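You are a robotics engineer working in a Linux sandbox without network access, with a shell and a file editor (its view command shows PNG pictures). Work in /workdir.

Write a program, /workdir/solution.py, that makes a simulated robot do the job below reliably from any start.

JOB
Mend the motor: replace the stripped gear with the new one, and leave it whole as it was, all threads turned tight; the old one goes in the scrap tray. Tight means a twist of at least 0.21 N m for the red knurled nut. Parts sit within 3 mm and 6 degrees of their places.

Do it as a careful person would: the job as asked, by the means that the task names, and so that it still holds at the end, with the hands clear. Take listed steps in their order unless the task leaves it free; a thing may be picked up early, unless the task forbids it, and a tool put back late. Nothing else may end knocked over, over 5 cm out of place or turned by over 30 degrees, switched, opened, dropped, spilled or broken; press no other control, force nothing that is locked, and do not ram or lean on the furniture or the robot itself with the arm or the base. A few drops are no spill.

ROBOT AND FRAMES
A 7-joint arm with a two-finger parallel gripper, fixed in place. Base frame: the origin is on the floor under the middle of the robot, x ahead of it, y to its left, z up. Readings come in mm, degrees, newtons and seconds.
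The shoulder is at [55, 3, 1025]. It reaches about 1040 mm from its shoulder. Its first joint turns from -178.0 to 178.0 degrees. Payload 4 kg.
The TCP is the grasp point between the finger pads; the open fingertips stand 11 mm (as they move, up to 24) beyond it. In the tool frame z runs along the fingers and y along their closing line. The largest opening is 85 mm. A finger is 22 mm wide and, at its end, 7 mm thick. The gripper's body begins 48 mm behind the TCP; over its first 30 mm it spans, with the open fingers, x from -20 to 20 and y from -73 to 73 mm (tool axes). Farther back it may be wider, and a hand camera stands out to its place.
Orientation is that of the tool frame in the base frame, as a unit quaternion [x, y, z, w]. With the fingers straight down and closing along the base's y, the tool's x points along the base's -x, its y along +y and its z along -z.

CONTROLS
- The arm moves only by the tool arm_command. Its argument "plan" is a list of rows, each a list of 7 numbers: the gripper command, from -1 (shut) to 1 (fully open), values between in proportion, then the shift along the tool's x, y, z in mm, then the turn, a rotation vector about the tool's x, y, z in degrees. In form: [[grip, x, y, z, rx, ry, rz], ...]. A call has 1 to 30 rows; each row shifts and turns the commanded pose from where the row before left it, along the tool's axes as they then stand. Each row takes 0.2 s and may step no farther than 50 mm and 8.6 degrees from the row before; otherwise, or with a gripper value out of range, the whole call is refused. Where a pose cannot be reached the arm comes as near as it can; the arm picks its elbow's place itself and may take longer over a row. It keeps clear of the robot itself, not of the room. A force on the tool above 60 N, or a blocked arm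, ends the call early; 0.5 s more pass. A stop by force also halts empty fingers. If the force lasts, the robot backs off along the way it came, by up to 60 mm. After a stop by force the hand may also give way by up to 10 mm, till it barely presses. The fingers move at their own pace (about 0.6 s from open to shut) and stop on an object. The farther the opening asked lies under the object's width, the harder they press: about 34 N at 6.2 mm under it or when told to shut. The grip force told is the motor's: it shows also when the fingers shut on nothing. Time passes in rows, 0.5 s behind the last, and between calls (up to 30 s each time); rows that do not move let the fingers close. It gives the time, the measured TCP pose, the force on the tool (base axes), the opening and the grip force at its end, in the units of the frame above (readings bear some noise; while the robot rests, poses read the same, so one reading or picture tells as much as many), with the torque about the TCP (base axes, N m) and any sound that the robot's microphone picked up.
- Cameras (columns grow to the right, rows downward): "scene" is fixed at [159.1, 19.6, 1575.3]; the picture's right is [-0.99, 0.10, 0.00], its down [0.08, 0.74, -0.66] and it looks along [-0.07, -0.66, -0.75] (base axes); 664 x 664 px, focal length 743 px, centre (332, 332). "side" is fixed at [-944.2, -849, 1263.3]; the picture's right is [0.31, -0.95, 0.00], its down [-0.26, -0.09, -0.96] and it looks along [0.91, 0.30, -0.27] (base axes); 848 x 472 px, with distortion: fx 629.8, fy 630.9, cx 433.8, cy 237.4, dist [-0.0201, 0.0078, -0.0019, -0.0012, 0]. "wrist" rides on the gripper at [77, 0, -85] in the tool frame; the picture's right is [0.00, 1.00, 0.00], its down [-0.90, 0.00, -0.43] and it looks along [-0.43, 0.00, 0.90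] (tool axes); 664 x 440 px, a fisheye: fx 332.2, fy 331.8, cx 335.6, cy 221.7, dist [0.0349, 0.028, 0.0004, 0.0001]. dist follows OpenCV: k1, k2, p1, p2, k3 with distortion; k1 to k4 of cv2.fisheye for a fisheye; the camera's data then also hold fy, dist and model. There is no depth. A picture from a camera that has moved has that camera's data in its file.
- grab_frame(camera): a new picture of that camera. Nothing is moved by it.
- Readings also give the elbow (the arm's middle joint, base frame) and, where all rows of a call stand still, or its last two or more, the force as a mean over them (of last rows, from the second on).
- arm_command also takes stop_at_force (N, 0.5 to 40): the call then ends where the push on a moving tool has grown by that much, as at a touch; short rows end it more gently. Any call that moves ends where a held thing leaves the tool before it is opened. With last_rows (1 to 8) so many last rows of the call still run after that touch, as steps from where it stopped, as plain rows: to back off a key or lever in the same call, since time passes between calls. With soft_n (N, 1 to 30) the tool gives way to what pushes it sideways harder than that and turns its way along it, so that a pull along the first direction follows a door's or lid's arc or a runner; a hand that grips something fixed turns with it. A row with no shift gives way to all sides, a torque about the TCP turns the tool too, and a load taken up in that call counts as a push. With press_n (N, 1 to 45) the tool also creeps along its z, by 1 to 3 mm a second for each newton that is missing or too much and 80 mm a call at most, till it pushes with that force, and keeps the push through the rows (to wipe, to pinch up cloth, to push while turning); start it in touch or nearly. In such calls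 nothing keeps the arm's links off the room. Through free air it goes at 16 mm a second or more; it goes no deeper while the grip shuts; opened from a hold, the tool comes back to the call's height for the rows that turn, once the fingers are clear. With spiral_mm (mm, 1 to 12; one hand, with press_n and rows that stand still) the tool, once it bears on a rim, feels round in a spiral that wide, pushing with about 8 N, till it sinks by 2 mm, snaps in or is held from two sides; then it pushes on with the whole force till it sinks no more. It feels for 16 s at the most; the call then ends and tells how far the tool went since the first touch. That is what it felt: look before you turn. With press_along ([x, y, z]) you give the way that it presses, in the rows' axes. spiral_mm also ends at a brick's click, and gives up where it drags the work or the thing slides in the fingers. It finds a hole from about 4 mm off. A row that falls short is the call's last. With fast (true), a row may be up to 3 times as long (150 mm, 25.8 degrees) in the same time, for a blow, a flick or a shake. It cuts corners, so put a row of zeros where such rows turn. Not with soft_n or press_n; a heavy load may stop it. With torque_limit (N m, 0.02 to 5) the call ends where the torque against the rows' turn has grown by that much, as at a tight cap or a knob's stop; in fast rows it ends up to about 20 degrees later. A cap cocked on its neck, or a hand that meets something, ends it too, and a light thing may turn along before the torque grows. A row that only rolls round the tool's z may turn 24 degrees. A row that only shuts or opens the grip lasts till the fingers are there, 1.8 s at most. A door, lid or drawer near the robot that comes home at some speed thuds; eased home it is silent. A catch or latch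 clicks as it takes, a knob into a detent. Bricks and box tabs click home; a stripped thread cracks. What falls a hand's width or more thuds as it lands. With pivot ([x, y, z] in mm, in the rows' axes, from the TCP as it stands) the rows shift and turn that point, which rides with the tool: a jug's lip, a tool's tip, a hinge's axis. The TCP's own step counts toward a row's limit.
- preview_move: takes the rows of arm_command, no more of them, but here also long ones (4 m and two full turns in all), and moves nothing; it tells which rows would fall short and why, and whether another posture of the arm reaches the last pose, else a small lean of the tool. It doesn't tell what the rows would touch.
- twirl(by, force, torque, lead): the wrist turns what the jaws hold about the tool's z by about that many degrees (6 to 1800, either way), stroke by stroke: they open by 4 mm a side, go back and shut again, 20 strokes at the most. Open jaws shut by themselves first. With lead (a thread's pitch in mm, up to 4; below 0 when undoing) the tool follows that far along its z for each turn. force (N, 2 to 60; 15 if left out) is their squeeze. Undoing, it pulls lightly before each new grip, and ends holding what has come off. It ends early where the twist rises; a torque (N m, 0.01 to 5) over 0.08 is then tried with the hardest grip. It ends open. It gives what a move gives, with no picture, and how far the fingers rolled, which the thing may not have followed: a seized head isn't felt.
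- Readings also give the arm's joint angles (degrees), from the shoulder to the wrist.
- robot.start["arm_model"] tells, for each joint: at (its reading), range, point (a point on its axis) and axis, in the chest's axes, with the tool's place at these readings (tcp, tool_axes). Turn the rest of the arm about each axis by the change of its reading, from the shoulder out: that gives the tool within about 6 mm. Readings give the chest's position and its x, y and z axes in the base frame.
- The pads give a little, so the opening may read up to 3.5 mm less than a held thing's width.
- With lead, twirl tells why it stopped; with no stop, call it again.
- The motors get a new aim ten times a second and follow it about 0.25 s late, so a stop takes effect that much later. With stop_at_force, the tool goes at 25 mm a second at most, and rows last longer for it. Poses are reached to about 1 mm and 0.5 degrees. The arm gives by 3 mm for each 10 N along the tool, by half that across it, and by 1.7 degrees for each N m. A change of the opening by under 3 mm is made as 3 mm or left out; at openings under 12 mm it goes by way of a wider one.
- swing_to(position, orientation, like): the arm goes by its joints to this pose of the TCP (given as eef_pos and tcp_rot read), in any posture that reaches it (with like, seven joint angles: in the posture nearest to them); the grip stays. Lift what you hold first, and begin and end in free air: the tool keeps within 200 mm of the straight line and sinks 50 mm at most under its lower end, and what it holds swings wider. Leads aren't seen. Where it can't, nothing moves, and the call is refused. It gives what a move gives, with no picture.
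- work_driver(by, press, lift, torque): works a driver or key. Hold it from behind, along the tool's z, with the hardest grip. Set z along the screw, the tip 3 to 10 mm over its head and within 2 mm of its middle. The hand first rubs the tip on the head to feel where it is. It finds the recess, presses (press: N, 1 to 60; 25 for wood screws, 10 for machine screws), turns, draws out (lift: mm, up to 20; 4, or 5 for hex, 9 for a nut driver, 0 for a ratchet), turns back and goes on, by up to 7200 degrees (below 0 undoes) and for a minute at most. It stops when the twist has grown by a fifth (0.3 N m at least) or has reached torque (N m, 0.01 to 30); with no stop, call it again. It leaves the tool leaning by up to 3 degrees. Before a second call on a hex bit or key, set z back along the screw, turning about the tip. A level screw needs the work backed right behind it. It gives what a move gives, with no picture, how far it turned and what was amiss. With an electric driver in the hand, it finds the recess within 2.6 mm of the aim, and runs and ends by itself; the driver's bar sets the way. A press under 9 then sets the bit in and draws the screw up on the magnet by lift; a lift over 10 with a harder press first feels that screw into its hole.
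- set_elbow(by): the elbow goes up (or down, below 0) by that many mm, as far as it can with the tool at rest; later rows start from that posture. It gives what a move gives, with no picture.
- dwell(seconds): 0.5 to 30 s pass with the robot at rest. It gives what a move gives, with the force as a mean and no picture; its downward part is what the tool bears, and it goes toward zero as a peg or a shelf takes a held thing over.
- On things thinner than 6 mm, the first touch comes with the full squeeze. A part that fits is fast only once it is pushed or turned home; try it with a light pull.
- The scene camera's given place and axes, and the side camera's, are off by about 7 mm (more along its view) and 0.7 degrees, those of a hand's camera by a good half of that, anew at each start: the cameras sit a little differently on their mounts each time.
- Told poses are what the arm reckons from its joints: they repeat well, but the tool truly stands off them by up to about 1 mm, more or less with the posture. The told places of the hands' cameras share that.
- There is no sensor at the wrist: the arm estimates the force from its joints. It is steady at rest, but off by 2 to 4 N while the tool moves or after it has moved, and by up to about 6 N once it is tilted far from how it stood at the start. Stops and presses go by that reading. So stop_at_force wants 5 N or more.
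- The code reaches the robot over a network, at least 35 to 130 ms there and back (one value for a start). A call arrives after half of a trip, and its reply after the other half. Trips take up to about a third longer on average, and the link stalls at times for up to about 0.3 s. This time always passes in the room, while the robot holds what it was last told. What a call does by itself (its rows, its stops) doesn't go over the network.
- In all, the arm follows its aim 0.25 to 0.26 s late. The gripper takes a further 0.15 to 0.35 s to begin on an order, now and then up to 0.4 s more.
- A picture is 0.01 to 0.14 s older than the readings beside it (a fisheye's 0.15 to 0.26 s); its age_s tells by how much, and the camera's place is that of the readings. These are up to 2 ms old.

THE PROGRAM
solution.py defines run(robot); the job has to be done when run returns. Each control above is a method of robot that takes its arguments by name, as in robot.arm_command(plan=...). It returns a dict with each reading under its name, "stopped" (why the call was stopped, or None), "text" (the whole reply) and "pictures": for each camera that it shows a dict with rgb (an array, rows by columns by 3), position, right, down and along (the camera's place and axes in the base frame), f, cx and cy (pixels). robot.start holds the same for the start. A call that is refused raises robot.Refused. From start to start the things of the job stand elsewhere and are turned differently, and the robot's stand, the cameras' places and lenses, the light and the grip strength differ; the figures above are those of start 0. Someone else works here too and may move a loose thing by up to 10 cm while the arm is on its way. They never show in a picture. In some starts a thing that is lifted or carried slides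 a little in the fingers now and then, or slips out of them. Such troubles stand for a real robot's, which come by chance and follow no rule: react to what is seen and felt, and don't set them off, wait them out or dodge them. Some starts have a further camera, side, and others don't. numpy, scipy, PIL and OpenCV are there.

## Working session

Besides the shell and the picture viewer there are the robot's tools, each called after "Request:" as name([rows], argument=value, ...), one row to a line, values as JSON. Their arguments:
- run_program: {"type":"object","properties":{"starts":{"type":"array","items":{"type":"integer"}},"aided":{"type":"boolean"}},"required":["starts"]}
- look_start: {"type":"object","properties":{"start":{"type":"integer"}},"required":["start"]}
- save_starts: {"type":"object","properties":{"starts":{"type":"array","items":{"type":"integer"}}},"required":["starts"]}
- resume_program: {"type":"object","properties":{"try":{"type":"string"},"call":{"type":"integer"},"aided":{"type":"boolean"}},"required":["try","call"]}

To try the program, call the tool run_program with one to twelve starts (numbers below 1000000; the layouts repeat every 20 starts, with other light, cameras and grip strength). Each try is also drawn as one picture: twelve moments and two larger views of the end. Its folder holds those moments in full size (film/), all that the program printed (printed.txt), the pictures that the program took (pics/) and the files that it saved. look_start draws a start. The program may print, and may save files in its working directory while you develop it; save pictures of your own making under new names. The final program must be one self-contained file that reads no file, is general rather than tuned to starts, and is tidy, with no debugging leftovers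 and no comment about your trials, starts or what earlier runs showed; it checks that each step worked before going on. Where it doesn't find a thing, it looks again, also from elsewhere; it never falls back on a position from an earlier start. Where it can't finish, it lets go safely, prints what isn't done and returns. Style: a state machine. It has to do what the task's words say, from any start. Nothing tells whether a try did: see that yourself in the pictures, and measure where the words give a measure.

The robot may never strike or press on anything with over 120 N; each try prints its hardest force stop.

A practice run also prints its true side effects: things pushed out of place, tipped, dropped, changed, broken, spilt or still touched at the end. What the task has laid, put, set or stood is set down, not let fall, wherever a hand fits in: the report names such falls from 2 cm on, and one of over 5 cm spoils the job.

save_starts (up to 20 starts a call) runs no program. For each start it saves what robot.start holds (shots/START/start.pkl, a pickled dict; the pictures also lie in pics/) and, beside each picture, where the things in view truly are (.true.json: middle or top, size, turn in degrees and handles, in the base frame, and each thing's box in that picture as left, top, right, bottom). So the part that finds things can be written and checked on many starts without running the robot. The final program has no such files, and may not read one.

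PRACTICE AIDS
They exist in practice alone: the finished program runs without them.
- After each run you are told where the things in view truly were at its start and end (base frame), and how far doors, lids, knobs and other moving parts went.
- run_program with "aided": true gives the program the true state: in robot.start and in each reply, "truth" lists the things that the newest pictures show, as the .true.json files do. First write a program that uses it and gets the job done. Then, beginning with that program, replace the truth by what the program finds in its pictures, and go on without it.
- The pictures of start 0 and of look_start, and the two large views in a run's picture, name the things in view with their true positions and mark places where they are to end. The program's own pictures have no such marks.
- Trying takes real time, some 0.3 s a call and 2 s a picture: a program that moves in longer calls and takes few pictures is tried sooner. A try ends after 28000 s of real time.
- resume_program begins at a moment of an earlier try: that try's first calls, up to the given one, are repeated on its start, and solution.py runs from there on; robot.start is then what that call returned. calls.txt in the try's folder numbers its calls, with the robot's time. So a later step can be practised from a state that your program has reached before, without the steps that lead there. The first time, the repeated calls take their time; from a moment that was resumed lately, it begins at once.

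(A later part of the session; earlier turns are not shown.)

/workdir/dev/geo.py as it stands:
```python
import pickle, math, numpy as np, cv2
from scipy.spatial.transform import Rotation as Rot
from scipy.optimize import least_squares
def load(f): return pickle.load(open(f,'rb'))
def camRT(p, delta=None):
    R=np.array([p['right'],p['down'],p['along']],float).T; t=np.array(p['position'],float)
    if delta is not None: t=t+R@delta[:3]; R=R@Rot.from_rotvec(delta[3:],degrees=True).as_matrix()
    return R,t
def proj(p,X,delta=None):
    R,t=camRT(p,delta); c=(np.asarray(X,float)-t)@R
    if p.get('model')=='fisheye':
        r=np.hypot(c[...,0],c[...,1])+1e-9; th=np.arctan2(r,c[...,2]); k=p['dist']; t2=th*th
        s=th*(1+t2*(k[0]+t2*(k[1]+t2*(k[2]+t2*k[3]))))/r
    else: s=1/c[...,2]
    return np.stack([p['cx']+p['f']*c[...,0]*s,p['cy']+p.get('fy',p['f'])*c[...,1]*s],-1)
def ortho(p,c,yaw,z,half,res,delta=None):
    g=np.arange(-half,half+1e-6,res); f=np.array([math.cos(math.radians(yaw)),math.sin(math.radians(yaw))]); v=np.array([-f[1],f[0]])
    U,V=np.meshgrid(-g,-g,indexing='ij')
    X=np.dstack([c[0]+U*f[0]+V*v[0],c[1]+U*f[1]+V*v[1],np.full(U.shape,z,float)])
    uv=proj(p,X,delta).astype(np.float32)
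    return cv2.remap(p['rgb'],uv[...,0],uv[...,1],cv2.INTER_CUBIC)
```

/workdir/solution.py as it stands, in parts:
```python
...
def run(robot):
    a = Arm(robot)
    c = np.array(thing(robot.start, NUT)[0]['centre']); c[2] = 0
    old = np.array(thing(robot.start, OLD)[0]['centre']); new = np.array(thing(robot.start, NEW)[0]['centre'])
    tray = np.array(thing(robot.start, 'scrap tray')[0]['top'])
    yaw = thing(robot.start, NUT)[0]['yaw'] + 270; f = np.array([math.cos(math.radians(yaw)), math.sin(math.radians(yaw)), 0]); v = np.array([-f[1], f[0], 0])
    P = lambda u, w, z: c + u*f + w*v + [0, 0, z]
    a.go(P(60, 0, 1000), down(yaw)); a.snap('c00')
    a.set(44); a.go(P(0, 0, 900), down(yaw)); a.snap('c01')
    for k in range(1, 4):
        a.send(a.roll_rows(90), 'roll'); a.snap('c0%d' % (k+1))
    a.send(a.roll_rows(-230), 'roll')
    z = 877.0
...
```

View /tmp/m.png

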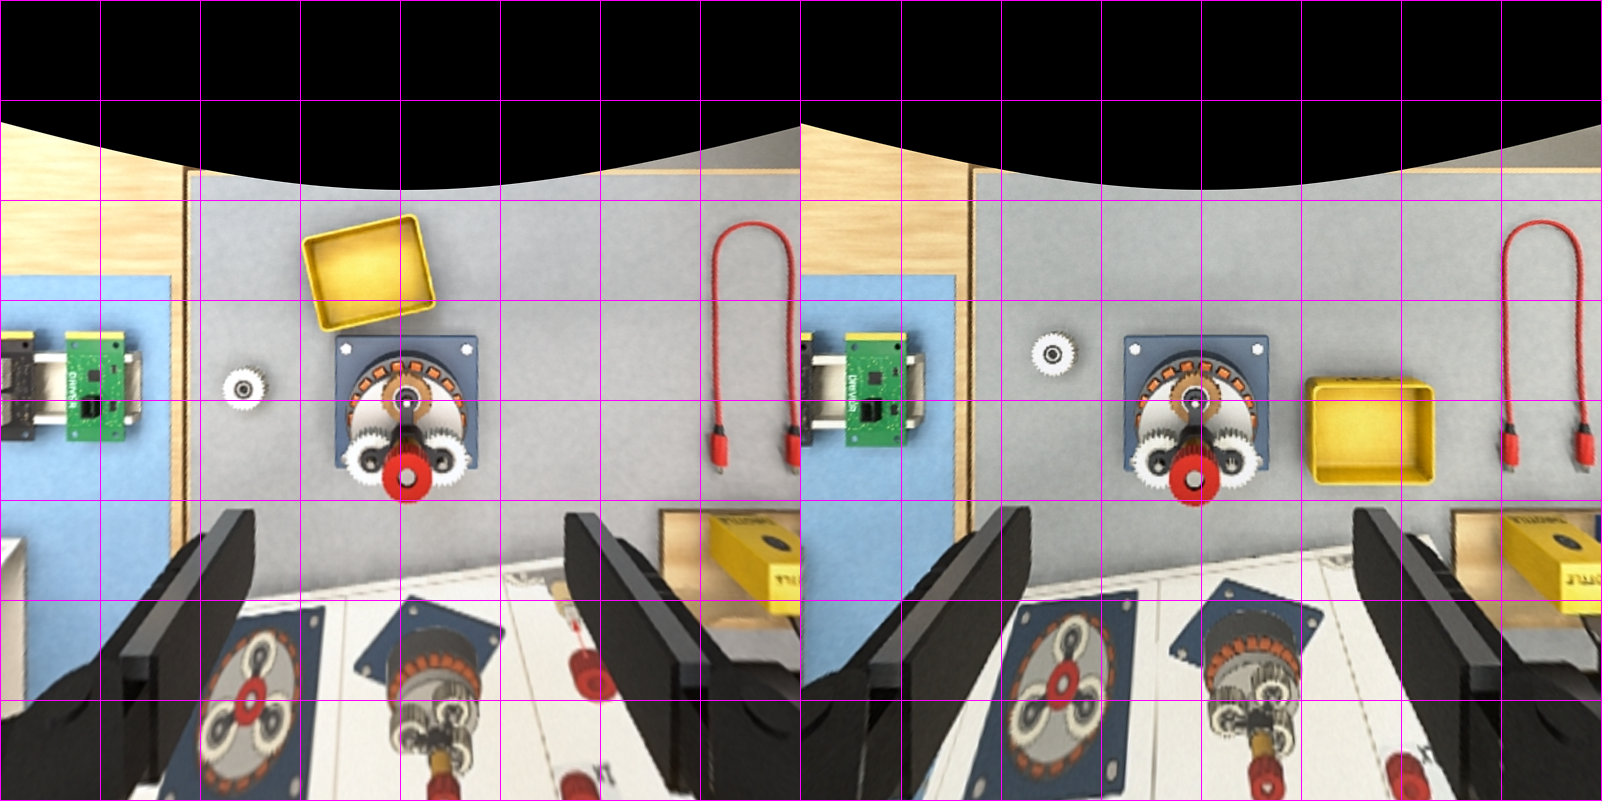

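```bash
cd /workdir; cat > /tmp/t.py <<'E'
import sys; sys.path.insert(0,'dev')
from geo import *
from PIL import Image
def frame(yaw):
    f=np.array([math.cos(math.radians(yaw)),math.sin(math.radians(yaw)),0]); return f,np.array([-f[1],f[0],0])
tiles=[]
for run,c,names in (('005_start13',(249.6,-503),'c00 c01 c02 c03 c04 c13 c14 c18 c22 c23 c26 c27'),('005_start6',(214.2,-609),'c00 c01 c02 c03 c04 c13 c14 c18 c22 c23 c26 c27'),('002_start12',(284.9,-397),'a0 a1 a2 a4 a5 a6')):
    P=[load(f'runs/{run}/{n}.pkl') for n in names.split()]
    x=np.array([0,0,0,0,0,0,c[0],c[1],135,54,59,750.]); 
    def bolts(x):
        f,v=frame(x[8]); return [np.array([x[6],x[7],x[11]])+a*x[9]*f+b*x[10]*v for a in (1,-1) for b in (1,-1)]
    for it,half in enumerate((18,12,10)):
        obs=[]
        for p in P:
            for i,B in enumerate(bolts(x)):
                o=ortho(p,B,135,B[2],half+4,0.25,x[:6]).astype(np.float32)
                blue=(o[...,2]-o[...,0])/(o.sum(2)+20)
                k=np.zeros((73,73),np.float32); cv2.circle(k,(36,36),20,1,-1); m=np.zeros_like(k); cv2.circle(m,(36,36),34,1,-1)
                r=cv2.matchTemplate(-blue,k,cv2.TM_CCOEFF_NORMED,mask=m); r=np.nan_to_num(r,posinf=0)
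                _,s,_,l=cv2.minMaxLoc(r); h=(r.shape[0]-1)/2
                f,v=frame(135); X=B-(l[1]-h)*.25*f-(l[0]-h)*.25*v
                if s>0.78: obs.append((p,i,proj(p,X,x[:6])))
        def res(x):
            B=bolts(x); return np.concatenate([proj(p,B[i],x[:6])-uv for p,i,uv in obs]+[x[:3]/8,x[3:6]/1])
        r=least_squares(res,x,loss='soft_l1',f_scale=0.5); x=r.x
    print(run,len(obs),np.round(x,2),np.round(np.median(abs(r.fun)),2)); print(np.round(r.fun[:-6].reshape(-1,2).T,1))
    np.save(f'/tmp/cal_{run}.npy',x)
E
python3 /tmp/t.py
```

```text
005_start13 23 [-1.7500e+00 -8.8000e-01  1.0000e+00 -2.3000e-01 -4.0000e-01 -1.0000e-01
  2.4942e+02 -5.0122e+02  1.3483e+02  5.1910e+01  5.7360e+01  7.5543e+02] 0.34
[[ 0.  -0.7  0.1 -0.4 -1.8 -0.2 -0.1 -0.   2.9  1.2  0.1  0.2 -0.4 -0.3
  -0.3  0.1 -0.7 -0.6  0.2  0.1  1.   0.6  1.3]
 [ 0.5  0.1  1.2  0.7 -0.2  0.4  1.2  0.2 -0.8  0.7 -3.2 -3.3 -0.1 -0.3
   0.3  0.1 -0.6 -0.4  0.3  0.1 -1.6 -2.   0.2]]
005_start6 25 [ 2.7000e-01  3.1900e+00  7.6200e+00  5.7000e-01  6.5000e-01 -1.7000e-01
  2.1435e+02 -6.0882e+02  1.3534e+02  5.2770e+01  5.7870e+01  7.5379e+02] 0.31
[[ 0.8  0.9 -0.3 -0.3 -0.4 -0.7  0.4 -0.3  0.4 -0.2 -0.7  0.6  1.1  0.1
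   0.1  0.   0.2 -0.  -0.4 -0.   0.6 -2.5 -1.4  0.2  0.2]
 [-0.5 -0.2  0.1  0.8 -0.1 -0.  -0.1 -0.  -0.   0.3  0.3 -1.  -0.6  0.1
   0.6 -0.3  0.1  0.1  0.1 -0.3 -0.3  0.1  0.4  0.4 -0.2]]
002_start12 13 [-3.3200e+00 -5.0200e+00 -2.8700e+00 -3.0000e-02  3.0000e-01 -2.5000e-01
  2.8517e+02 -3.9730e+02  1.3527e+02  5.3520e+01  5.8540e+01  7.5265e+02] 0.34
[[ 0.1  0.3 -0.7  0.4  0.3  0.3  0.2  0.4 -1.4 -0.9 -0.1 -0.1 -0.1]
 [ 1.4  0.2 -2.6 -2.5  0.   0.1  1.2 -0.7  0.3 -0.8  0.6 -0.  -0. ]]
```

```bash
cd /workdir; cat > dev/base.py <<'E'
import math, pickle, time
import numpy as np, cv2
from scipy.spatial.transform import Rotation as Rot
LOG = open('log.txt', 'w', buffering=1)
def log(*a): print(*a, file=LOG)
def down(yaw, tilt=0.0):
    c, s = math.cos(math.radians(yaw)), math.sin(math.radians(yaw))
    R = np.array([[c, s, 0], [s, -c, 0], [0, 0, -1.0]])
    return R @ Rot.from_euler('y', tilt, degrees=True).as_matrix()
def tip(w): return math.sqrt(57.15**2 - (w/2-4.9)**2) - 32.65
def wrap(a): return (a + 180) % 360 - 180
def azim(p): return math.degrees(math.atan2(p[1]-3, p[0]-55))
def r1(x): return np.round(np.array(x, float), 1).tolist()
class Arm:
    def __init__(s, robot):
        s.r = robot; s.take(robot.start); s.grip = 1.0; s.sync(); s.watch = None; s.n = 0
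        y = math.degrees(math.atan2(s.R[1, 0], s.R[0, 0])); j7 = robot.start['joint angles'][6]
        s.yaw = azim(s.p) + j7 + wrap(y - azim(s.p) - j7)
    def sync(s): s.cp = s.p.copy(); s.cR = s.R.copy()
    def take(s, o):
        s.o = o; s.p = np.array(o['eef_pos'], float); s.R = Rot.from_quat(o['tcp_rot']).as_matrix(); return o
    def send(s, rows, tag='', **kw):
        rows = [[float(x) for x in r] for r in rows]
        for i in range(0, len(rows), 30):
            part = rows[i:i+30]; p0 = s.cp.copy()
            o = s.take(s.r.arm_command(plan=part, **kw)); s.n += 1
            for r in part:
                s.cp = s.cp + s.cR @ np.array(r[1:4]); s.cR = s.cR @ Rot.from_rotvec(r[4:], degrees=True).as_matrix()
            if o['stopped']:
                s.show(tag); d = s.cp - p0
                if 'line' in o['stopped'] and d @ d > 0 and 'torque_limit' not in kw: s.cp = p0 + d * ((s.p - p0) @ d) / (d @ d)
                else: s.sync()
                break
            if 'press_n' in kw: s.show(tag); s.sync(); break
        else: s.show(tag)
        s.yaw += sum(-r[6] for r in rows) if not o['stopped'] else 0
        s.yaw += wrap(math.degrees(math.atan2(s.cR[1, 0], s.cR[0, 0])) - s.yaw)
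        return o
    def go(s, p, yaw=None, step=45, tag='go', **kw):
        p = np.array(p, float)
        if yaw is None: yaw = s.yaw
        else: yaw = min((y for y in yaw + 360.0 * np.arange(-3, 4) if abs(y - azim(p)) <= 200), key=lambda y: abs(y - s.yaw))
        dy = yaw - s.yaw; err = Rot.from_matrix(s.cR.T @ down(s.yaw)).as_rotvec(degrees=True)
        n = max(1, math.ceil(np.linalg.norm(p - s.cp) / step), math.ceil(abs(dy) / 8), math.ceil(np.linalg.norm(err) / 2))
        out = []; Rk = s.cR; d = (p - s.cp) / n
        for k in range(1, n + 1):
            Rn = down(s.yaw + dy * k / n) @ Rot.from_rotvec(-err * (1 - k / n), degrees=True).as_matrix()
            out.append([s.grip, *(Rk.T @ d), *Rot.from_matrix(Rk.T @ Rn).as_rotvec(degrees=True)]); Rk = Rn
        return s.send(out, tag, **kw)
    def settle(s, p, tol=0.3):
        p = np.array(p, float)
        for k in range(3):
            if np.abs(s.p - p).max() < tol: break
            s.cp = s.cp + 0.8 * (s.p - s.cp); s.go(p, tag='settle')
    def roll_rows(s, dyaw, dz=0.0, step=23.9):
        n = max(1, math.ceil(abs(dyaw) / step))
        return [[s.grip, 0, 0, -dz / n, 0, 0, -dyaw / n]] * n
    def show(s, tag):
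        o = s.o; extra = ''
        if s.watch:
            for t in thing(o, s.watch):
                if 'centre' in t: extra = 'HELD %s yaw %.0f tilt %s' % (r1(s.R.T @ (np.array(t['centre']) - s.p)), t['yaw'], t['tilt'])
        snd = [l for l in o['text'].split('\n') if l.startswith(('sound', 'heard', 'micro'))]
        log(s.n, tag, o['time_s'], o['eef_pos'], 'e', r1(s.p - s.cp), 'F', o['ft_force'], 'Tz', o['wrist_torque'][2], 'w', o['width'], o['gripper_force'], 'j', round(o['joint angles'][2]), round(o['joint angles'][6]), (o['stopped'] or '')[:50], extra, *snd)
    def set(s, w): s.grip = float(np.clip(w / 42.5 - 1, -1, 1)); return [[s.grip, 0, 0, 0, 0, 0, 0]]
    def jaws(s, w, n=1): return s.send(s.set(w) * n, 'jaws%.0f' % w)
    def snap(s, name, *names, cam='wrist'):
        s.take(s.r.dwell(seconds=0.5)); o = s.r.grab_frame(camera=cam); s.n += 2
        d = dict(o['pictures'][cam]); d['eef'] = s.p.copy(); d['R'] = s.R.copy(); d['truth'] = o.get('truth'); d['width']=s.o['width']
        pickle.dump(d, open(name + '.pkl', 'wb'))
        log(s.n, 'SNAP', name, r1(s.p), [(t['name'], t['centre'], t['yaw'], t['tilt']) for n in names for t in thing(o, n) if 'centre' in t])
        return o
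def thing(o, name):
    t = o['truth']; t = t['things'] if isinstance(t, dict) else t
    return [x for x in t if x['name'] == name]
NUT, SLV, PLT, OLD, NEW = 'red knurled nut', 'brass axle sleeve', 'black retaining plate', 'stripped gear', 'new gear'
E
cat > dev/e5.py <<'E'
def run(robot):
    try: work(robot)
    except Exception as e:
        import traceback; log(traceback.format_exc()); print('EXC', e)
def work(robot):
    a = Arm(robot)
    c = np.array(thing(robot.start, NUT)[0]['centre']); c[2] = 0
    yaw = thing(robot.start, NUT)[0]['yaw'] + 270; f = np.array([math.cos(math.radians(yaw)), math.sin(math.radians(yaw)), 0]); v = np.array([-f[1], f[0], 0])
    P = lambda u, w, z: c + u*f + w*v + [0, 0, z]
    Z = lambda p, z: np.array([p[0], p[1], z])
    a.go(P(90, 0, 1040), yaw); o = a.snap('s0')
    new = np.array((thing(o, NEW) or thing(robot.start, NEW))[0]['centre']); tray = np.array(thing(o, 'scrap tray')[0]['top'])
    spots = []
    for u, w in sorted(((u, w) for u in range(-40, 170, 10) for w in range(-250, 160, 10)), key=lambda q: math.hypot(q[0]-100, q[1])):
        p = P(u, w, 0)
        if math.hypot(max(abs(u)-65, 0), max(abs(w)-70, 0)) > 55 and np.hypot(*(p-new)[:2]) > 70 and np.hypot(*(p-tray)[:2]) > 120 and all(np.hypot(*(p-q)[:2]) > 75 for q in spots): spots.append(p)
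    a.go(P(0, 0, 900), yaw); a.snap('s1')
    a.go(P(0, 0, 900), yaw + 90); a.snap('s2')
    a.go(P(0, 0, 900), yaw + 180); a.snap('s3')
    a.go(P(-20, 0, 970), yaw + 180); a.snap('s4')
    a.set(0); a.go(P(0, 0, 900), yaw + 40); a.go(P(0, 0, 885), step=2, stop_at_force=6, tag='touchnut'); a.go(P(0, 0, 900))
    a.jaws(42); a.go(P(0, 0, 876.5)); a.settle(P(0, 0, 876.5)); a.watch = NUT
    for k in range(14):
        a.send(a.set(0) + a.roll_rows(239, 239/360*1.75), 'stroke')
        if k >= 8:
            z = a.p[2]; a.send([[a.grip, 0, 0, -2.5, 0, 0, 0]]*2, 'pull')
            if a.p[2] - z > 2: break
            a.send([[a.grip, 0, 0, 5, 0, 0, 0]], 'unpull')
        a.send(a.set(42) + a.roll_rows(-239), 'back')
    a.go(P(0, 0, 900)); a.send(a.roll_rows(-279), 'roll'); a.go(P(0, 0, 900), yaw); a.snap('nut_off', NUT)
    parked = {}
    def park(name, tag, spot, ztcp, opening):
        a.go(Z(spot, a.cp[2]), yaw); a.go(Z(spot, ztcp + 8)); a.go(Z(spot, ztcp - 4), step=3, stop_at_force=6, tag='setdown'); a.snap(tag + '_down', name)
        z = a.p[2]; a.jaws(opening); a.watch = None; a.go(a.cp + [0, 0, 45]); a.snap(tag + '_parked', name); a.go(Z(spot, 915)); parked[name] = (spot, z)
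    park(NUT, 'nut', spots[0], 742 + 24, 46)
    a.set(34); a.go(P(0, 0, 915), yaw); a.go(P(0, 0, 838 + tip(20)), step=20); a.settle(P(0, 0, 838 + tip(20))); a.watch = SLV; a.jaws(0); a.snap('slv_on', SLV)
    a.go(P(0, 0, 900), step=8, tag='lift'); a.snap('slv_off', SLV)
    park(SLV, 'slv', spots[1], 742 + 26, 36)
    a.set(36); a.go(P(0, 0, 915), yaw); a.go(P(0, 0, 825.5 + tip(26)), step=20); a.settle(P(0, 0, 825.5 + tip(26))); a.watch = PLT; a.jaws(0); a.snap('plt_on', PLT)
    a.go(P(0, 0, 904), step=8, tag='lift'); a.snap('plt_off', PLT)
    park(PLT, 'plt', spots[2], 742 + 29, 38)
    a.set(50); a.go(P(31, 0, 915), yaw); a.go(P(31, 0, 804.5 + tip(40)), step=20); a.settle(P(31, 0, 804.5 + tip(40))); a.watch = OLD; a.jaws(0); a.snap('old_on', OLD)
    for k in range(4): a.go(a.cp + [0, 0, 7], step=4, tag='lift')
    a.snap('old_off', OLD)
    a.go(P(31, 0, 870)); tray = np.array(thing(a.o, 'scrap tray')[0]['top']) if thing(a.o, 'scrap tray') else tray
    a.go(P(60, 0, 915)); a.go(Z(tray, 915), yaw); a.snap('tray', OLD); a.go(Z(tray, 746 + 32)); a.go(Z(tray, 746 + 18), step=3, stop_at_force=6, tag='setdown'); a.jaws(48); a.watch = None; a.go(Z(tray, 915))
    a.set(0); a.go(P(0, 0, 900), yaw); a.go(P(0, 0, 885), step=2, stop_at_force=6, tag='touchaxle'); a.go(P(0, 0, 900))
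    a.go(P(31, 0, 900)); a.go(P(31, 0, 860)); a.go(P(31, 0, 843), step=2, stop_at_force=6, tag='touchpin'); a.go(P(31, 0, 915))
    def fetch(name, tag, p, z, opening, hy):
        a.set(opening); a.go(Z(p, 915), hy); a.go(Z(p, z + 45)); o = a.snap(tag + '_seen', name)
        t = thing(o, name)[0]; q = np.array(t['centre'])
        if name == PLT: q = q + 7.9 * np.array([math.cos(math.radians(t['yaw'] + 90)), math.sin(math.radians(t['yaw'] + 90)), 0])
        if np.hypot(*(q - p)[:2]) > 3: log('MOVED', name, r1(q - p)); p = q; a.go(Z(p, z + 45))
        a.go(Z(p, z), step=20); a.settle(Z(p, z)); a.watch = name; a.jaws(0); a.snap(tag + '_got', name); a.go(Z(p, 915), tag='lift')
    def put(name, tag, u, hover, seat, opening):
        a.go(P(u + 25 * (u > 0), 0, 915), yaw); a.go(P(u, 0, hover), step=20); a.settle(P(u, 0, hover)); a.snap(tag + '_hover', name)
        a.go(P(u, 0, seat - 3), step=3, stop_at_force=8, tag='insert'); log('   short by', round(a.p[2] - seat, 1))
        if name == NUT: return
        a.jaws(opening); a.watch = None; a.go(P(u, 0, 905), step=20); a.snap(tag + '_done', name)
    d = (new - c); un, vn = d @ f, d @ v
    hy = yaw if un > -70 or abs(vn) > 110 else yaw + 180
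    fetch(NEW, 'new', new, 743 + tip(40), 54, hy); put(NEW, 'new', 31, 858, 807 + tip(40), 50)
    fetch(PLT, 'plt', *parked[PLT], 38, yaw); put(PLT, 'plt', 0, 902, 825.5 + tip(26), 36)
    fetch(SLV, 'slv', *parked[SLV], 36, yaw); put(SLV, 'slv', 0, 898, 838 + tip(20), 34)
    fetch(NUT, 'nut', *parked[NUT], 46, yaw); a.go(P(0, 0, 915), yaw); a.go(P(0, 0, 898)); a.settle(P(0, 0, 898)); a.snap('nut_hover', NUT)
    a.send(a.roll_rows(279), 'roll'); a.settle(P(0, 0, 896)); a.go(P(0, 0, 880), step=2, stop_at_force=6, tag='insert')
    a.go(a.cp - [0, 0, 2.5])
    for k in range(8):
        o = a.send(a.set(0) + a.roll_rows(-239, -239/360*1.75), 'stroke')
        if k == 1:
            a.send([[a.grip, 0, 0, -2.5, 0, 0, 0]]*3, 'pull'); a.send([[a.grip, 0, 0, 5.5, 0, 0, 0]], 'unpull')
        a.send(a.set(42) + a.roll_rows(239), 'back')
    a.snap('nut_part', NUT)
    for k in range(2):
        o = a.take(robot.twirl(by=900, force=15, torque=0.35, lead=1.75)); a.sync(); a.show('twirl'); log(o['text'].split('\n')[-3:])
        if 'stopped' in o['text']: break
    a.grip = 0.1
    a.yaw += wrap(math.degrees(math.atan2(a.cR[1, 0], a.cR[0, 0])) - a.yaw)
    a.send([[a.grip, 0, 0, -40, 0, 0, 0]]); a.snap('end', NUT, SLV, PLT, NEW)
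E
cat dev/base.py dev/e5.py > solution.py
```

```text
(no output)
```

Request:
run_program(starts=[0,3,8,14], aided=true)

```text
start 0: the program ran to its end; ended at 412 s after 246 calls; force stops 0; side effects: none; picture: runs/006_start0/film.png
truly, at the start (base frame, mm): new gear middle [132.0, -686.0, 748.0], turned 176.0 degrees; gear middle [171.0, -603.0, 812.0], turned -135.0 degrees; gear middle [209.0, -565.0, 812.0], turned -135.0 degrees; black retaining plate middle [173.0, -568.0, 828.0], turned -135.0 degrees; brass axle sleeve middle [179.0, -574.0, 844.0], turned -135.0 degrees; red knurled nut middle [179.0, -574.0, 859.0], turned -135.0 degrees; stripped gear middle [157.0, -552.0, 812.0], turned -135.0 degrees; scrap tray top [54.0, -506.0, 746.0], turned -180.0 degrees; scrap tray middle [54.0, -506.0, 756.0], turned -180.0 degrees
truly, at the end (base frame, mm): new gear middle [157.0, -552.0, 812.0], turned 176.0 degrees; gear middle [171.0, -603.0, 812.0], turned -135.0 degrees; gear middle [209.0, -565.0, 812.0], turned -135.0 degrees; black retaining plate middle [56.0, -621.0, 750.0], turned -137.0 degrees; brass axle sleeve middle [179.0, -574.0, 828.0], turned -122.0 degrees; red knurled nut middle [179.0, -574.0, 859.0], turned 98.0 degrees; stripped gear middle [55.0, -506.0, 752.0], turned -135.0 degrees; scrap tray top [54.0, -506.0, 746.0], turned -180.0 degrees; scrap tray middle [54.0, -506.0, 756.0], turned -180.0 degrees; leaflet middle [363.0, -741.0, 875.0], turned -136.0 degrees; green driver board middle [-45.0, -773.0, 761.0], turned -45.0 degrees; red lead plug middle [423.0, -391.0, 748.0], turned -135.0 degrees; red rig lead middle [358.0, -275.0, 745.0]; red lead plug middle [474.0, -340.0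, 748.0], turned -135.0 degrees; black interface board middle [-107.0, -835.0, 761.0], turned -45.0 degrees; board rest middle [-105.0, -837.0, 749.0], turned -135.0 degrees

start 3: the program ran to its end; ended at 399 s after 246 calls; force stops 0; side effects: none; picture: runs/006_start3/film.png
truly, at the start (base frame, mm): new gear middle [156.0, -637.0, 748.0], turned 69.0 degrees; gear middle [277.0, -568.0, 812.0], turned -135.0 degrees; gear middle [315.0, -530.0, 812.0], turned -135.0 degrees; black retaining plate middle [279.0, -533.0, 828.0], turned -135.0 degrees; brass axle sleeve middle [285.0, -538.0, 844.0], turned -135.0 degrees; red knurled nut middle [285.0, -538.0, 859.0], turned -135.0 degrees; stripped gear middle [263.0, -516.0, 812.0], turned -135.0 degrees; scrap tray top [124.0, -489.0, 746.0], turned 84.0 degrees
truly, at the end (base frame, mm): new gear middle [263.0, -516.0, 812.0], turned 69.0 degrees; gear middle [277.0, -568.0, 812.0], turned -135.0 degrees; gear middle [315.0, -530.0, 812.0], turned -135.0 degrees; black retaining plate middle [280.0, -532.0, 828.0], turned -135.0 degrees; brass axle sleeve middle [285.0, -538.0, 844.0], turned -135.0 degrees; red knurled nut middle [285.0, -538.0, 859.0], turned 79.0 degrees; stripped gear middle [125.0, -490.0, 752.0], turned -146.0 degrees; scrap tray top [124.0, -489.0, 746.0], turned 84.0 degrees; scrap tray middle [124.0, -489.0, 756.0], turned 84.0 degrees; leaflet middle [490.0, -727.0, 875.0], turned -130.0 degrees; green driver board middle [62.0, -738.0, 761.0], turned -45.0 degrees; red lead plug middle [529.0, -355.0, 748.0], turned -135.0 degrees; red rig lead middle [464.0, -239.0, 745.0]; red lead plug middle [580.0, -305.0, 748.0], turned -135.0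 degrees; black interface board middle [-1.0, -800.0, 761.0], turned -45.0 degrees; board rest middle [1.0, -802.0, 749.0], turned -135.0 degrees

start 8: the program ran to its end; ended at 428 s after 250 calls; force stops 0; side effects: none; picture: runs/006_start8/film.png
truly, at the start (base frame, mm): new gear middle [675.0, -378.0, 748.0], turned -86.0 degrees; gear middle [648.0, -256.0, 812.0], turned -90.0 degrees; gear middle [648.0, -202.0, 812.0], turned -90.0 degrees; black retaining plate middle [624.0, -229.0, 828.0], turned -90.0 degrees; brass axle sleeve middle [632.0, -229.0, 844.0], turned -90.0 degrees; red knurled nut middle [632.0, -229.0, 859.0], turned -90.0 degrees; stripped gear middle [601.0, -229.0, 812.0], turned -90.0 degrees; scrap tray top [652.0, -69.0, 746.0], turned -90.0 degrees; yellow rig lead middle [547.0, 244.0, 745.0]; red rig lead middle [547.0, 109.0, 745.0]; yellow lead plug middle [676.0, 208.0, 748.0], turned -90.0 degrees; red lead plug middle [676.0, 145.0, 748.0], turned -90.0 degrees; yellow lead plug middle [676.0, 280.0, 748.0], turned -90.0 degrees; red lead plug middle [676.0, 73.0, 748.0], turned -90.0 degrees
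truly, at the end (base frame, mm): new gear middle [674.0, -396.0, 748.0], turned -106.0 degrees; gear middle [647.0, -256.0, 812.0], turned -90.0 degrees; gear middle [648.0, -202.0, 812.0], turned -90.0 degrees; black retaining plate middle [624.0, -229.0, 828.0], turned -90.0 degrees; brass axle sleeve middle [632.0, -229.0, 844.0], turned -90.0 degrees; red knurled nut middle [632.0, -229.0, 859.0], turned 121.0 degrees; stripped gear middle [653.0, -71.0, 752.0], turned -90.0 degrees; scrap tray top [652.0, -69.0, 746.0], turned -90.0 degrees; scrap tray middle [652.0, -69.0, 756.0], turned -90.0 degrees; leaflet middle [861.0, -229.0, 875.0], turned -94.0 degrees; green driver board middle [615.0, -528.0, 761.0], turned 0.0 degrees; red lead plug middle [676.0, 73.0, 748.0], turned -90.0 degrees; red rig lead middle [547.0, 109.0, 745.0]; red lead plug middle [676.0, 145.0, 748.0], turned -90.0 degrees; black interface board middle [615.0, -616.0, 761.0], turned 0.0 degrees; board rest middle [618.0, -616.0, 749.0], turned -90.0 degrees

start 14: the program ran to its end; ended at 427 s after 245 calls; force stops 0; side effects: none; picture: runs/006_start14/film.png
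truly, at the start (base frame, mm): new gear middle [451.0, -393.0, 748.0], turned 165.0 degrees; gear middle [418.0, -568.0, 812.0], turned -135.0 degrees; gear middle [456.0, -530.0, 812.0], turned -135.0 degrees; black retaining plate middle [421.0, -533.0, 828.0], turned -135.0 degrees; brass axle sleeve middle [426.0, -538.0, 844.0], turned -135.0 degrees; red knurled nut middle [426.0, -538.0, 859.0], turned -135.0 degrees; stripped gear middle [404.0, -516.0, 812.0], turned -135.0 degrees; scrap tray top [554.0, -439.0, 746.0], turned -135.0 degrees; green driver board middle [203.0, -738.0, 761.0], turned -45.0 degrees
truly, at the end (base frame, mm): new gear middle [404.0, -517.0, 812.0], turned 165.0 degrees; gear middle [418.0, -568.0, 812.0], turned -135.0 degrees; gear middle [456.0, -530.0, 812.0], turned -135.0 degrees; black retaining plate middle [421.0, -533.0, 828.0], turned -135.0 degrees; brass axle sleeve middle [426.0, -538.0, 844.0], turned -135.0 degrees; red knurled nut middle [426.0, -538.0, 859.0], turned 34.0 degrees; stripped gear middle [554.0, -440.0, 752.0], turned -143.0 degrees; scrap tray top [554.0, -439.0, 746.0], turned -135.0 degrees; scrap tray middle [554.0, -439.0, 756.0], turned -135.0 degrees; leaflet middle [619.0, -713.0, 875.0], turned -134.0 degrees; green driver board middle [203.0, -738.0, 761.0], turned -45.0 degrees; red lead plug middle [671.0, -356.0, 748.0], turned -135.0 degrees; red rig lead middle [605.0, -239.0, 745.0]; red lead plug middle [722.0, -305.0, 748.0], turned -135.0 degrees; black interface board middle [141.0, -800.0, 761.0], turned -45.0 degrees; board rest middle [143.0, -802.0, 749.0], turned -135.0 degrees
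```

```bash
cd /workdir; for s in 0 3 8 14; do echo == $s; grep -h 'touch\|short\|MOVED\|left the\|blocked\|twirl\|Error\|sound\|pull \|rolled\|SNAP end' runs/006_start$s/log.txt | sed 's/stopped in row [0-9]*: the force.*by/STOP/; s/ e \[[^]]*\]//; s/ j -\?[0-9]* -\?[0-9]*//' | cut -c1-250; done
```

```text
== 0
17 touchnut 23.1 [178.8, -573.5, 890.4] F [-1.4, 0.4, 0.5] Tz -0.09 w 0.0 27.6 STOP 
41 pull 110.6 [177.8, -573.6, 884.7] F [-1.9, 2.2, -14.5] Tz 0.06 w 30.3 33.9  HELD [0.4, 1.2, 14.7] yaw -141 tilt 0
42 unpull 111.4 [177.8, -573.6, 884.7] F [-3.8, 3.9, -7.9] Tz 0.05 w 30.3 34.0  HELD [0.4, 1.2, 14.7] yaw -141 tilt 0
45 pull 121.8 [179.4, -574.0, 891.2] F [-2.1, 0.4, -2.0] Tz -0.14 w 30.3 33.9  HELD [0.4, 0.5, 15.2] yaw 98 tilt 0
126 touchaxle 209.2 [179.3, -574.1, 889.4] F [-1.5, 1.0, -0.1] Tz -0.03 w 0.0 27.3 STOP 
130 touchpin 214.1 [157.5, -552.3, 851.0] F [-1.5, 0.3, -0.7] Tz -0.01 w 0.0 27.0 STOP 
   short by -0.2
163 lift 251.8 [51.7, -631.2, 915.4] F [-1.8, 0.0, 0.6] Tz -0.04 w 0.0 27.5 stopped in row 4: the held thing left the tool; th HELD [4.1, 9.9, 165.4] yaw -137 tilt 0 heard: thud
   short by 40.0
   short by -3.3
226 pull 329.1 [178.7, -574.2, 876.6] F [-1.1, -1.5, -16.4] Tz -0.19 w 30.3 33.6  HELD [-0.3, 0.2, 9.6] yaw -19 tilt 0
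227 unpull 329.9 [178.7, -574.2, 876.6] F [-1.1, 1.8, -2.4] Tz -0.21 w 30.3 33.6  HELD [-0.2, 0.2, 9.6] yaw -19 tilt 0
242 twirl 409.8 [178.5, -573.3, 871.4] F [0.1, 0.0, -1.1] Tz 0.07 w 45.9 0.0 the twist at the wrist rose to the torque asked fo HELD [0.2, -0.9, 12.4] yaw 98 tilt 0
['fingers rolled: 247.0', 'strokes: 3', 'stopped: the twist at the wrist rose to the torque asked for']
245 SNAP end [178.5, -573.2, 911.6] [('red knurled nut', [179.0, -574.0, 859.0], 98.0, 0), ('brass axle sleeve', [179.0, -574.0, 828.0], -122.0, 0), ('black retaining plate', [56.0, -621.0, 750.0], -137.0, 0), ('new gear', [157.0, -552.0, 812.0], 176
== 3
17 touchnut 23.0 [284.7, -537.4, 890.2] F [-1.3, 0.8, -0.1] Tz -0.01 w 0.0 29.3 STOP 
38 pull 105.6 [284.9, -538.1, 885.4] F [-1.2, -2.4, -11.1] Tz -0.07 w 30.7 35.9  HELD [0.2, -0.0, 15.4] yaw -144 tilt 0
39 unpull 106.4 [284.9, -538.1, 885.4] F [-2.3, -2.3, -3.0] Tz -0.06 w 30.7 35.4  HELD [0.2, -0.0, 16.4] yaw -144 tilt 0
42 pull 116.4 [284.7, -537.7, 891.7] F [-0.6, -0.4, -2.2] Tz -0.09 w 30.7 35.3  HELD [-0.0, 0.4, 15.7] yaw 96 tilt 0
124 touchaxle 200.3 [285.0, -538.3, 888.9] F [-0.5, -0.3, -0.5] Tz 0.0 w 0.0 27.5 STOP 
128 touchpin 204.8 [262.0, -516.4, 850.5] F [0.9, -0.8, -1.8] Tz 0.02 w 0.0 28.2 STOP 
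   short by 0.0
   short by -1.1
   short by 6.8
226 pull 317.1 [285.0, -538.6, 878.3] F [-0.7, -8.1, -11.3] Tz 0.07 w 30.4 35.7  HELD [0.1, 0.6, 11.3] yaw -19 tilt 0
227 unpull 317.8 [285.0, -538.6, 878.3] F [-1.0, -5.9, -0.2] Tz 0.06 w 30.4 35.0  HELD [0.1, 0.6, 11.3] yaw -19 tilt 0
242 twirl 397.4 [285.5, -537.6, 872.4] F [-1.0, 0.5, -1.3] Tz 0.08 w 45.1 0.1 the twist at the wrist rose to the torque asked fo HELD [0.7, -0.0, 13.4] yaw 79 tilt 0
['fingers rolled: 247.0', 'strokes: 3', 'stopped: the twist at the wrist rose to the torque asked for']
245 SNAP end [285.5, -537.9, 912.0] [('red knurled nut', [285.0, -538.0, 859.0], 79.0, 0), ('brass axle sleeve', [285.0, -538.0, 844.0], -135.0, 0), ('black retaining plate', [280.0, -532.0, 828.0], -135.0, 0), ('new gear', [263.0, -516.0, 812.0], 69
== 8
18 touchnut 31.3 [630.9, -229.1, 890.6] F [-0.2, 0.3, 3.3] Tz 0.19 w 0.0 35.5 STOP 
42 pull 117.6 [632.1, -228.4, 884.9] F [6.3, 1.6, -5.4] Tz -0.23 w 30.4 42.6  HELD [-0.6, -0.2, 14.9] yaw -97 tilt 0
43 unpull 118.4 [632.0, -228.4, 884.9] F [4.1, 2.0, 1.7] Tz -0.23 w 30.4 43.1  HELD [-0.6, -0.1, 15.9] yaw -97 tilt 0
46 pull 129.8 [631.7, -229.1, 890.9] F [0.3, 0.3, -0.8] Tz -0.22 w 30.8 42.7  HELD [0.1, 0.3, 15.9] yaw 142 tilt 0
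125 touchaxle 214.2 [631.9, -229.3, 889.2] F [0.5, 0.2, 2.2] Tz 0.13 w 0.0 34.3 STOP 
129 touchpin 219.0 [601.3, -228.9, 850.4] F [0.1, 0.4, 2.1] Tz 0.05 w 0.0 34.2 STOP 
138 settle 230.9 [673.7, -379.6, 764.3] F [-1.4, 0.8, 5.0] Tz -0.15 w 55.9 0.2 stopped in row 1: the held thing left the tool; th 
139 jaws0 232.9 [674.7, -378.9, 768.6] F [-1.5, 2.5, 5.1] Tz -0.14 w 22.0 32.6 stopped in row 1: the held thing left the tool; th HELD [0.9, -12.8, 20.8] yaw -104 tilt 0
146 settle 242.7 [587.6, -236.6, 831.0] F [-1.6, -1.4, 2.6] Tz 0.1 w 0.0 35.0 stopped in row 1: the arm was blocked (hand on som HELD [-97.5, -155.2, 78.7] yaw -106 tilt 0
   short by 21.0
   short by 42.7
   short by 0.1
230 pull 343.9 [631.6, -229.0, 881.8] F [1.4, -3.8, -9.2] Tz -0.1 w 30.4 43.2  HELD [-0.3, -0.2, 14.8] yaw 25 tilt 0
231 unpull 344.7 [631.6, -229.0, 881.7] F [-0.3, -2.8, -1.9] Tz -0.12 w 30.4 42.6  HELD [-0.3, -0.2, 14.7] yaw 25 tilt 0
246 twirl 426.4 [632.0, -229.6, 877.3] F [0.2, 0.2, 1.1] Tz -0.18 w 45.6 0.1 the twist at the wrist rose to the torque asked fo HELD [-0.5, 0.2, 18.3] yaw 121 tilt 0
['fingers rolled: 239.0', 'strokes: 3', 'stopped: the twist at the wrist rose to the torque asked for']
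249 SNAP end [631.5, -229.1, 917.2] [('red knurled nut', [632.0, -229.0, 859.0], 121.0, 0), ('brass axle sleeve', [632.0, -229.0, 844.0], -90.0, 0), ('black retaining plate', [624.0, -229.0, 828.0], -90.0, 0), ('new gear', [674.0, -396.0, 748.0], -10
== 14
17 touchnut 22.5 [425.9, -537.9, 890.9] F [2.2, 0.9, 1.7] Tz -0.05 w 0.0 26.6 STOP 
41 pull 112.4 [427.0, -537.9, 885.4] F [6.3, -5.1, -7.1] Tz -0.09 w 30.7 32.9  HELD [-0.7, -0.8, 15.4] yaw -143 tilt 0
42 unpull 113.1 [427.0, -537.9, 885.4] F [4.9, -3.6, -0.2] Tz -0.09 w 30.7 32.7  HELD [-0.7, -0.8, 16.4] yaw -143 tilt 0
45 pull 123.8 [425.9, -537.5, 890.7] F [2.5, -0.1, -0.6] Tz -0.08 w 30.7 32.4  HELD [-0.9, -0.5, 15.7] yaw 97 tilt 0
125 touchaxle 210.0 [426.3, -538.2, 889.0] F [1.4, -0.5, 5.6] Tz 0.08 w 0.0 24.0  
129 touchpin 216.1 [404.5, -516.3, 850.6] F [2.0, 0.4, 2.0] Tz 0.03 w 0.0 23.5 STOP 
   short by -0.2
   short by 1.0
   short by 0.4
225 pull 330.0 [427.1, -538.1, 879.7] F [7.2, -4.4, -11.9] Tz 0.0 w 30.4 33.0  HELD [1.2, 0.0, 12.7] yaw -20 tilt 0
226 unpull 330.8 [427.1, -538.1, 879.7] F [6.0, -2.3, -3.7] Tz -0.01 w 30.4 32.9  HELD [1.2, 0.0, 12.7] yaw -20 tilt 0
241 twirl 424.6 [426.9, -538.1, 874.7] F [1.7, 1.5, 0.2] Tz 0.03 w 46.4 0.1 the twist at the wrist rose to the torque asked fo HELD [-0.4, 0.9, 15.7] yaw 34 tilt 0
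['fingers rolled: 283.0', 'strokes: 4', 'stopped: the twist at the wrist rose to the torque asked for']
244 SNAP end [426.9, -537.9, 915.2] [('red knurled nut', [426.0, -538.0, 859.0], 34.0, 0), ('brass axle sleeve', [426.0, -538.0, 844.0], -135.0, 0), ('black retaining plate', [421.0, -533.0, 828.0], -135.0, 0), ('new gear', [404.0, -517.0, 812.0], 16
```

```bash
cd /workdir; cat > dev/held.py <<'E'
import sys,re,ast
for f in sys.argv[1:]:
    print('==',f); last=None
    for l in open(f):
        m=re.search(r'HELD (\[.*?\]) yaw (\S+) tilt (\S+)',l)
        if not m:
            if 'SNAP' not in l: last=None
            continue
        v=ast.literal_eval(m[1]); t=float(m[3]); w=l.split()
        if w[1] in('stroke','back','pull','unpull','twirl'): last=None; continue
        if last and (max(abs(a-b) for a,b in zip(v,last[0]))>1.4 or abs(t-last[1])>=2): print('  ',w[0],w[1],w[2],last,'->',v,t,m[2])
        last=(v,t)
E
python3 dev/held.py runs/006_start*/log.txt; S='s/stopped in row [0-9]*: the force.*by/STOP/; s/ Tz [-0-9.]*//'
echo; sed -n '/^15[5-9] \|^16[0-3] /p' runs/006_start0/log.txt | sed "$S" | cut -c1-200; echo;  sed -n '/^13[1-9] \|^14[0-6] /p' runs/006_start8/log.txt | sed "$S" | cut -c1-200; echo; grep -B7 -A1 'short by 6.8' runs/006_start3/log.txt | sed "$S" | cut -c1-200
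```

```text
== runs/006_start0/log.txt
   123 jaws48 202.0 ([0.7, 0.7, 14.0], 1.0) -> [-0.1, 0.1, 16.9] 0.0 -135
   163 lift 251.8 ([8.3, 0.5, 22.1], 0.0) -> [4.1, 9.9, 165.4] 0.0 -137
   164 go 253.2 ([4.1, 9.9, 165.4], 0.0) -> [52.2, -119.6, 165.4] 0.0 -137
   165 go 253.9 ([52.2, -119.6, 165.4], 0.0) -> [53.8, -120.5, 151.9] 0.0 -137
   169 insert 258.1 ([53.8, -120.0, 152.3], 0.0) -> [53.7, -120.4, 139.4] 0.0 -137
   217 roll 309.0 ([-0.4, 1.0, 16.9], 0.0) -> [-0.1, 0.5, 11.3] 0.0 99
== runs/006_start14/log.txt
   56 jaws46 139.5 ([0.1, -0.4, 13.6], 0.0) -> [-1.1, -0.5, 16.6] 0.0 180
   122 jaws48 205.1 ([0.2, -0.6, 13.6], 0.0) -> [0.2, -0.6, 16.6] 0.0 -143
   217 roll 310.1 ([-2.0, -1.0, 16.1], 1.0) -> [-2.6, -0.5, 12.4] 0.0 99
== runs/006_start3/log.txt
   87 lift 162.9 ([7.2, 0.8, 21.4], 0.0) -> [8.7, 0.5, 21.8] 0.0 -135
   121 jaws48 194.6 ([-0.3, 1.0, 14.7], 0.0) -> [-1.0, 0.3, 16.7] 0.0 -146
   189 lift 267.1 ([0.3, 0.6, 18.0], 0.0) -> [0.2, 0.3, 25.6] 1.0 -135
   221 insert 302.0 ([0.5, -0.5, 15.9], 1.0) -> [0.4, -0.2, 12.0] 0.0 99
== runs/006_start8/log.txt
   122 jaws48 208.7 ([-0.4, -0.3, 14.5], 0.0) -> [-0.4, -1.4, 16.5] 0.0 -90
   142 lift 236.0 ([0.9, -12.8, 20.8], 0.0) -> [1.0, -17.2, 128.3] 0.0 -106
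   143 go 239.2 ([1.0, -17.2, 128.3], 0.0) -> [-98.1, -165.0, 128.4] 0.0 -106
   144 go 240.6 ([-98.1, -165.0, 128.4], 0.0) -> [-89.7, -158.7, 81.9] 0.0 -106
   145 settle 241.4 ([-89.7, -158.7, 81.9], 0.0) -> [-92.7, -157.6, 80.9] 0.0 -106
   146 settle 242.7 ([-92.7, -157.6, 80.9], 0.0) -> [-97.5, -155.2, 78.7] 0.0 -106
   147 settle 244.2 ([-97.5, -155.2, 78.7], 0.0) -> [-74.8, -168.1, 109.6] 0.0 -106
   150 insert 247.2 ([-74.8, -168.1, 109.6], 0.0) -> [-74.9, -167.0, 102.9] 0.0 -106

155 SNAP plt_seen [51.9, -629.6, 816.5] [('black retaining plate', [47.0, -624.0, 750.0], -135.0, 0)]
156 go 245.5 [51.9, -629.4, 770.9] e [0.2, 1.2, -0.8] F [-0.9, 0.6, -0.2] w 37.5 0.0 j 60 -104  
157 settle 246.3 [51.5, -630.7, 772.1] e [-0.2, -0.1, 0.4] F [-1.2, 1.1, -0.7] w 38.1 0.1 j 60 -104  
158 settle 247.1 [51.7, -630.4, 771.3] e [-0.0, 0.2, -0.4] F [-0.7, 1.3, 0.6] w 37.5 0.1 j 60 -104  
159 settle 247.9 [51.5, -630.3, 772.0] e [-0.2, 0.3, 0.3] F [-0.7, 0.5, -0.5] w 38.1 0.1 j 60 -104  
160 jaws0 249.1 [51.5, -630.3, 772.1] e [-0.2, 0.3, 0.4] F [-0.8, 0.3, -0.4] w 26.7 33.9 j 60 -104  HELD [8.3, 0.5, 22.1] yaw -135 tilt 0
162 SNAP plt_got [51.5, -630.3, 772.1] [('black retaining plate', [46.0, -624.0, 750.0], -135.0, 0)]
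163 lift 251.8 [51.7, -631.2, 915.4] e [-0.0, -0.6, 0.4] F [-1.8, 0.0, 0.6] w 0.0 27.5 j 64 -110 stopped in row 4: the held thing left the tool; th HELD [4.1, 9.9, 165.4] yaw -137 tilt 0 heard: thud

131 go 223.1 [667.9, -367.7, 914.3] e [-7.1, 10.3, -0.7] F [1.9, -0.1, 1.5] w 54.3 0.0 j 69 -149  
132 go 224.6 [669.2, -367.8, 810.5] e [-5.8, 10.2, 0.0] F [1.9, 1.4, 1.0] w 54.3 0.0 j 67 -135  
134 SNAP new_seen [668.9, -367.9, 810.1] [('new gear', [675.0, -378.0, 748.0], -86.0, 0)]
135 go 227.0 [668.9, -371.9, 772.2] e [-6.1, 6.1, 6.7] F [-1.4, -2.3, 11.4] w 55.5 2.9 j 69 -133  
136 settle 227.8 [674.9, -374.4, 766.3] e [-0.1, 3.6, 0.8] F [-1.1, 0.1, 8.9] w 56.6 2.0 j 68 -135  
137 settle 229.1 [676.5, -372.7, 764.4] e [1.5, 5.3, -1.1] F [-0.9, 5.3, 9.1] w 57.8 9.2 j 68 -136  
138 settle 230.9 [673.7, -379.6, 764.3] e [-1.3, -1.6, -1.2] F [-1.4, 0.8, 5.0] w 55.9 0.2 j 68 -135 stopped in row 1: the held thing left the tool; th 
139 jaws0 232.9 [674.7, -378.9, 768.6] e [1.0, 0.7, 4.3] F [-1.5, 2.5, 5.1] w 22.0 32.6 j 68 -135 stopped in row 1: the held thing left the tool; th HELD [0.9, -12.8, 20.8] yaw -104 tilt 0
141 SNAP new_got [677.2, -376.9, 779.0] [('new gear', [674.0, -396.0, 748.0], -106.0, 0)]
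142 lift 236.0 [674.0, -378.0, 876.2] e [-1.0, 0.0, -38.8] F [0.6, -1.3, 0.1] w 0.0 33.9 j 69 -148  HELD [1.0, -17.2, 128.3] yaw -106 tilt 0
143 go 239.2 [574.9, -230.2, 874.6] e [-1.1, -1.2, -40.4] F [1.2, -0.1, 1.3] w 0.0 34.0 j 75 -117  HELD [-98.1, -165.0, 128.4] yaw -106 tilt 0
144 go 240.6 [586.9, -235.9, 830.0] e [-14.1, -6.9, -28.0] F [-33.3, 3.4, 27.9] w 0.0 34.4 j 72 -119  HELD [-89.7, -158.7, 81.9] yaw -106 tilt 0
145 settle 241.4 [587.3, -235.8, 830.5] e [-13.7, -6.8, -27.5] F [-32.9, -3.6, -6.0] w 0.0 34.0 j 72 -121  HELD [-92.7, -157.6, 80.9] yaw -106 tilt 0
146 settle 242.7 [587.6, -236.6, 831.0] e [-13.4, -7.6, -27.0] F [-1.6, -1.4, 2.6] w 0.0 35.0 j 73 -124 stopped in row 1: the arm was blocked (hand on som HELD [-97.5, -155.2, 78.7] yaw -106 tilt 0

190 go 268.4 [285.4, -537.5, 915.2] e [0.4, 0.5, 0.2] F [-1.4, 2.6, -2.0] w 20.8 35.9 j 61 -129  HELD [-0.2, 0.7, 25.2] yaw -135 tilt 1
191 go 269.2 [285.3, -538.0, 898.0] e [0.3, 0.0, -0.0] F [1.3, 1.6, -1.0] w 20.8 35.7 j 60 -129  HELD [-0.6, 0.5, 25.0] yaw -135 tilt 1
192 settle 269.9 [285.6, -537.8, 898.3] e [0.6, 0.2, 0.3] F [0.9, 1.7, -1.1] w 20.8 35.5 j 60 -129  HELD [0.2, 0.8, 25.3] yaw -135 tilt 1
193 settle 270.7 [284.4, -537.9, 898.0] e [-0.6, 0.1, 0.0] F [0.3, 0.8, -1.5] w 20.8 35.3 j 60 -129  HELD [0.1, 1.1, 25.0] yaw -135 tilt 1
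194 settle 271.5 [284.5, -538.0, 898.2] e [-0.5, 0.0, 0.2] F [0.4, 0.8, -1.5] w 20.8 35.8 j 60 -129  HELD [-0.5, 0.3, 25.2] yaw -135 tilt 1
196 SNAP slv_hover [284.5, -537.9, 898.1] [('brass axle sleeve', [285.0, -537.0, 873.0], -135.0, 1)]
197 insert 275.7 [284.9, -538.4, 869.1] e [-0.1, -0.4, 9.8] F [-1.9, 0.7, 1.4] w 20.8 35.6 j 60 -127 stopped in row 12: the force on the tool changed b HELD [0.1, 0.3, 25.1] yaw -135 tilt 1
   short by 6.8
198 jaws34 276.8 [284.8, -538.4, 869.1] e [-0.2, -0.4, 0.0] F [-1.8, 0.5, 1.1] w 33.9 0.1 j 60 -127  HELD [0.0, 0.4, 25.1] yaw -135 tilt 0
```

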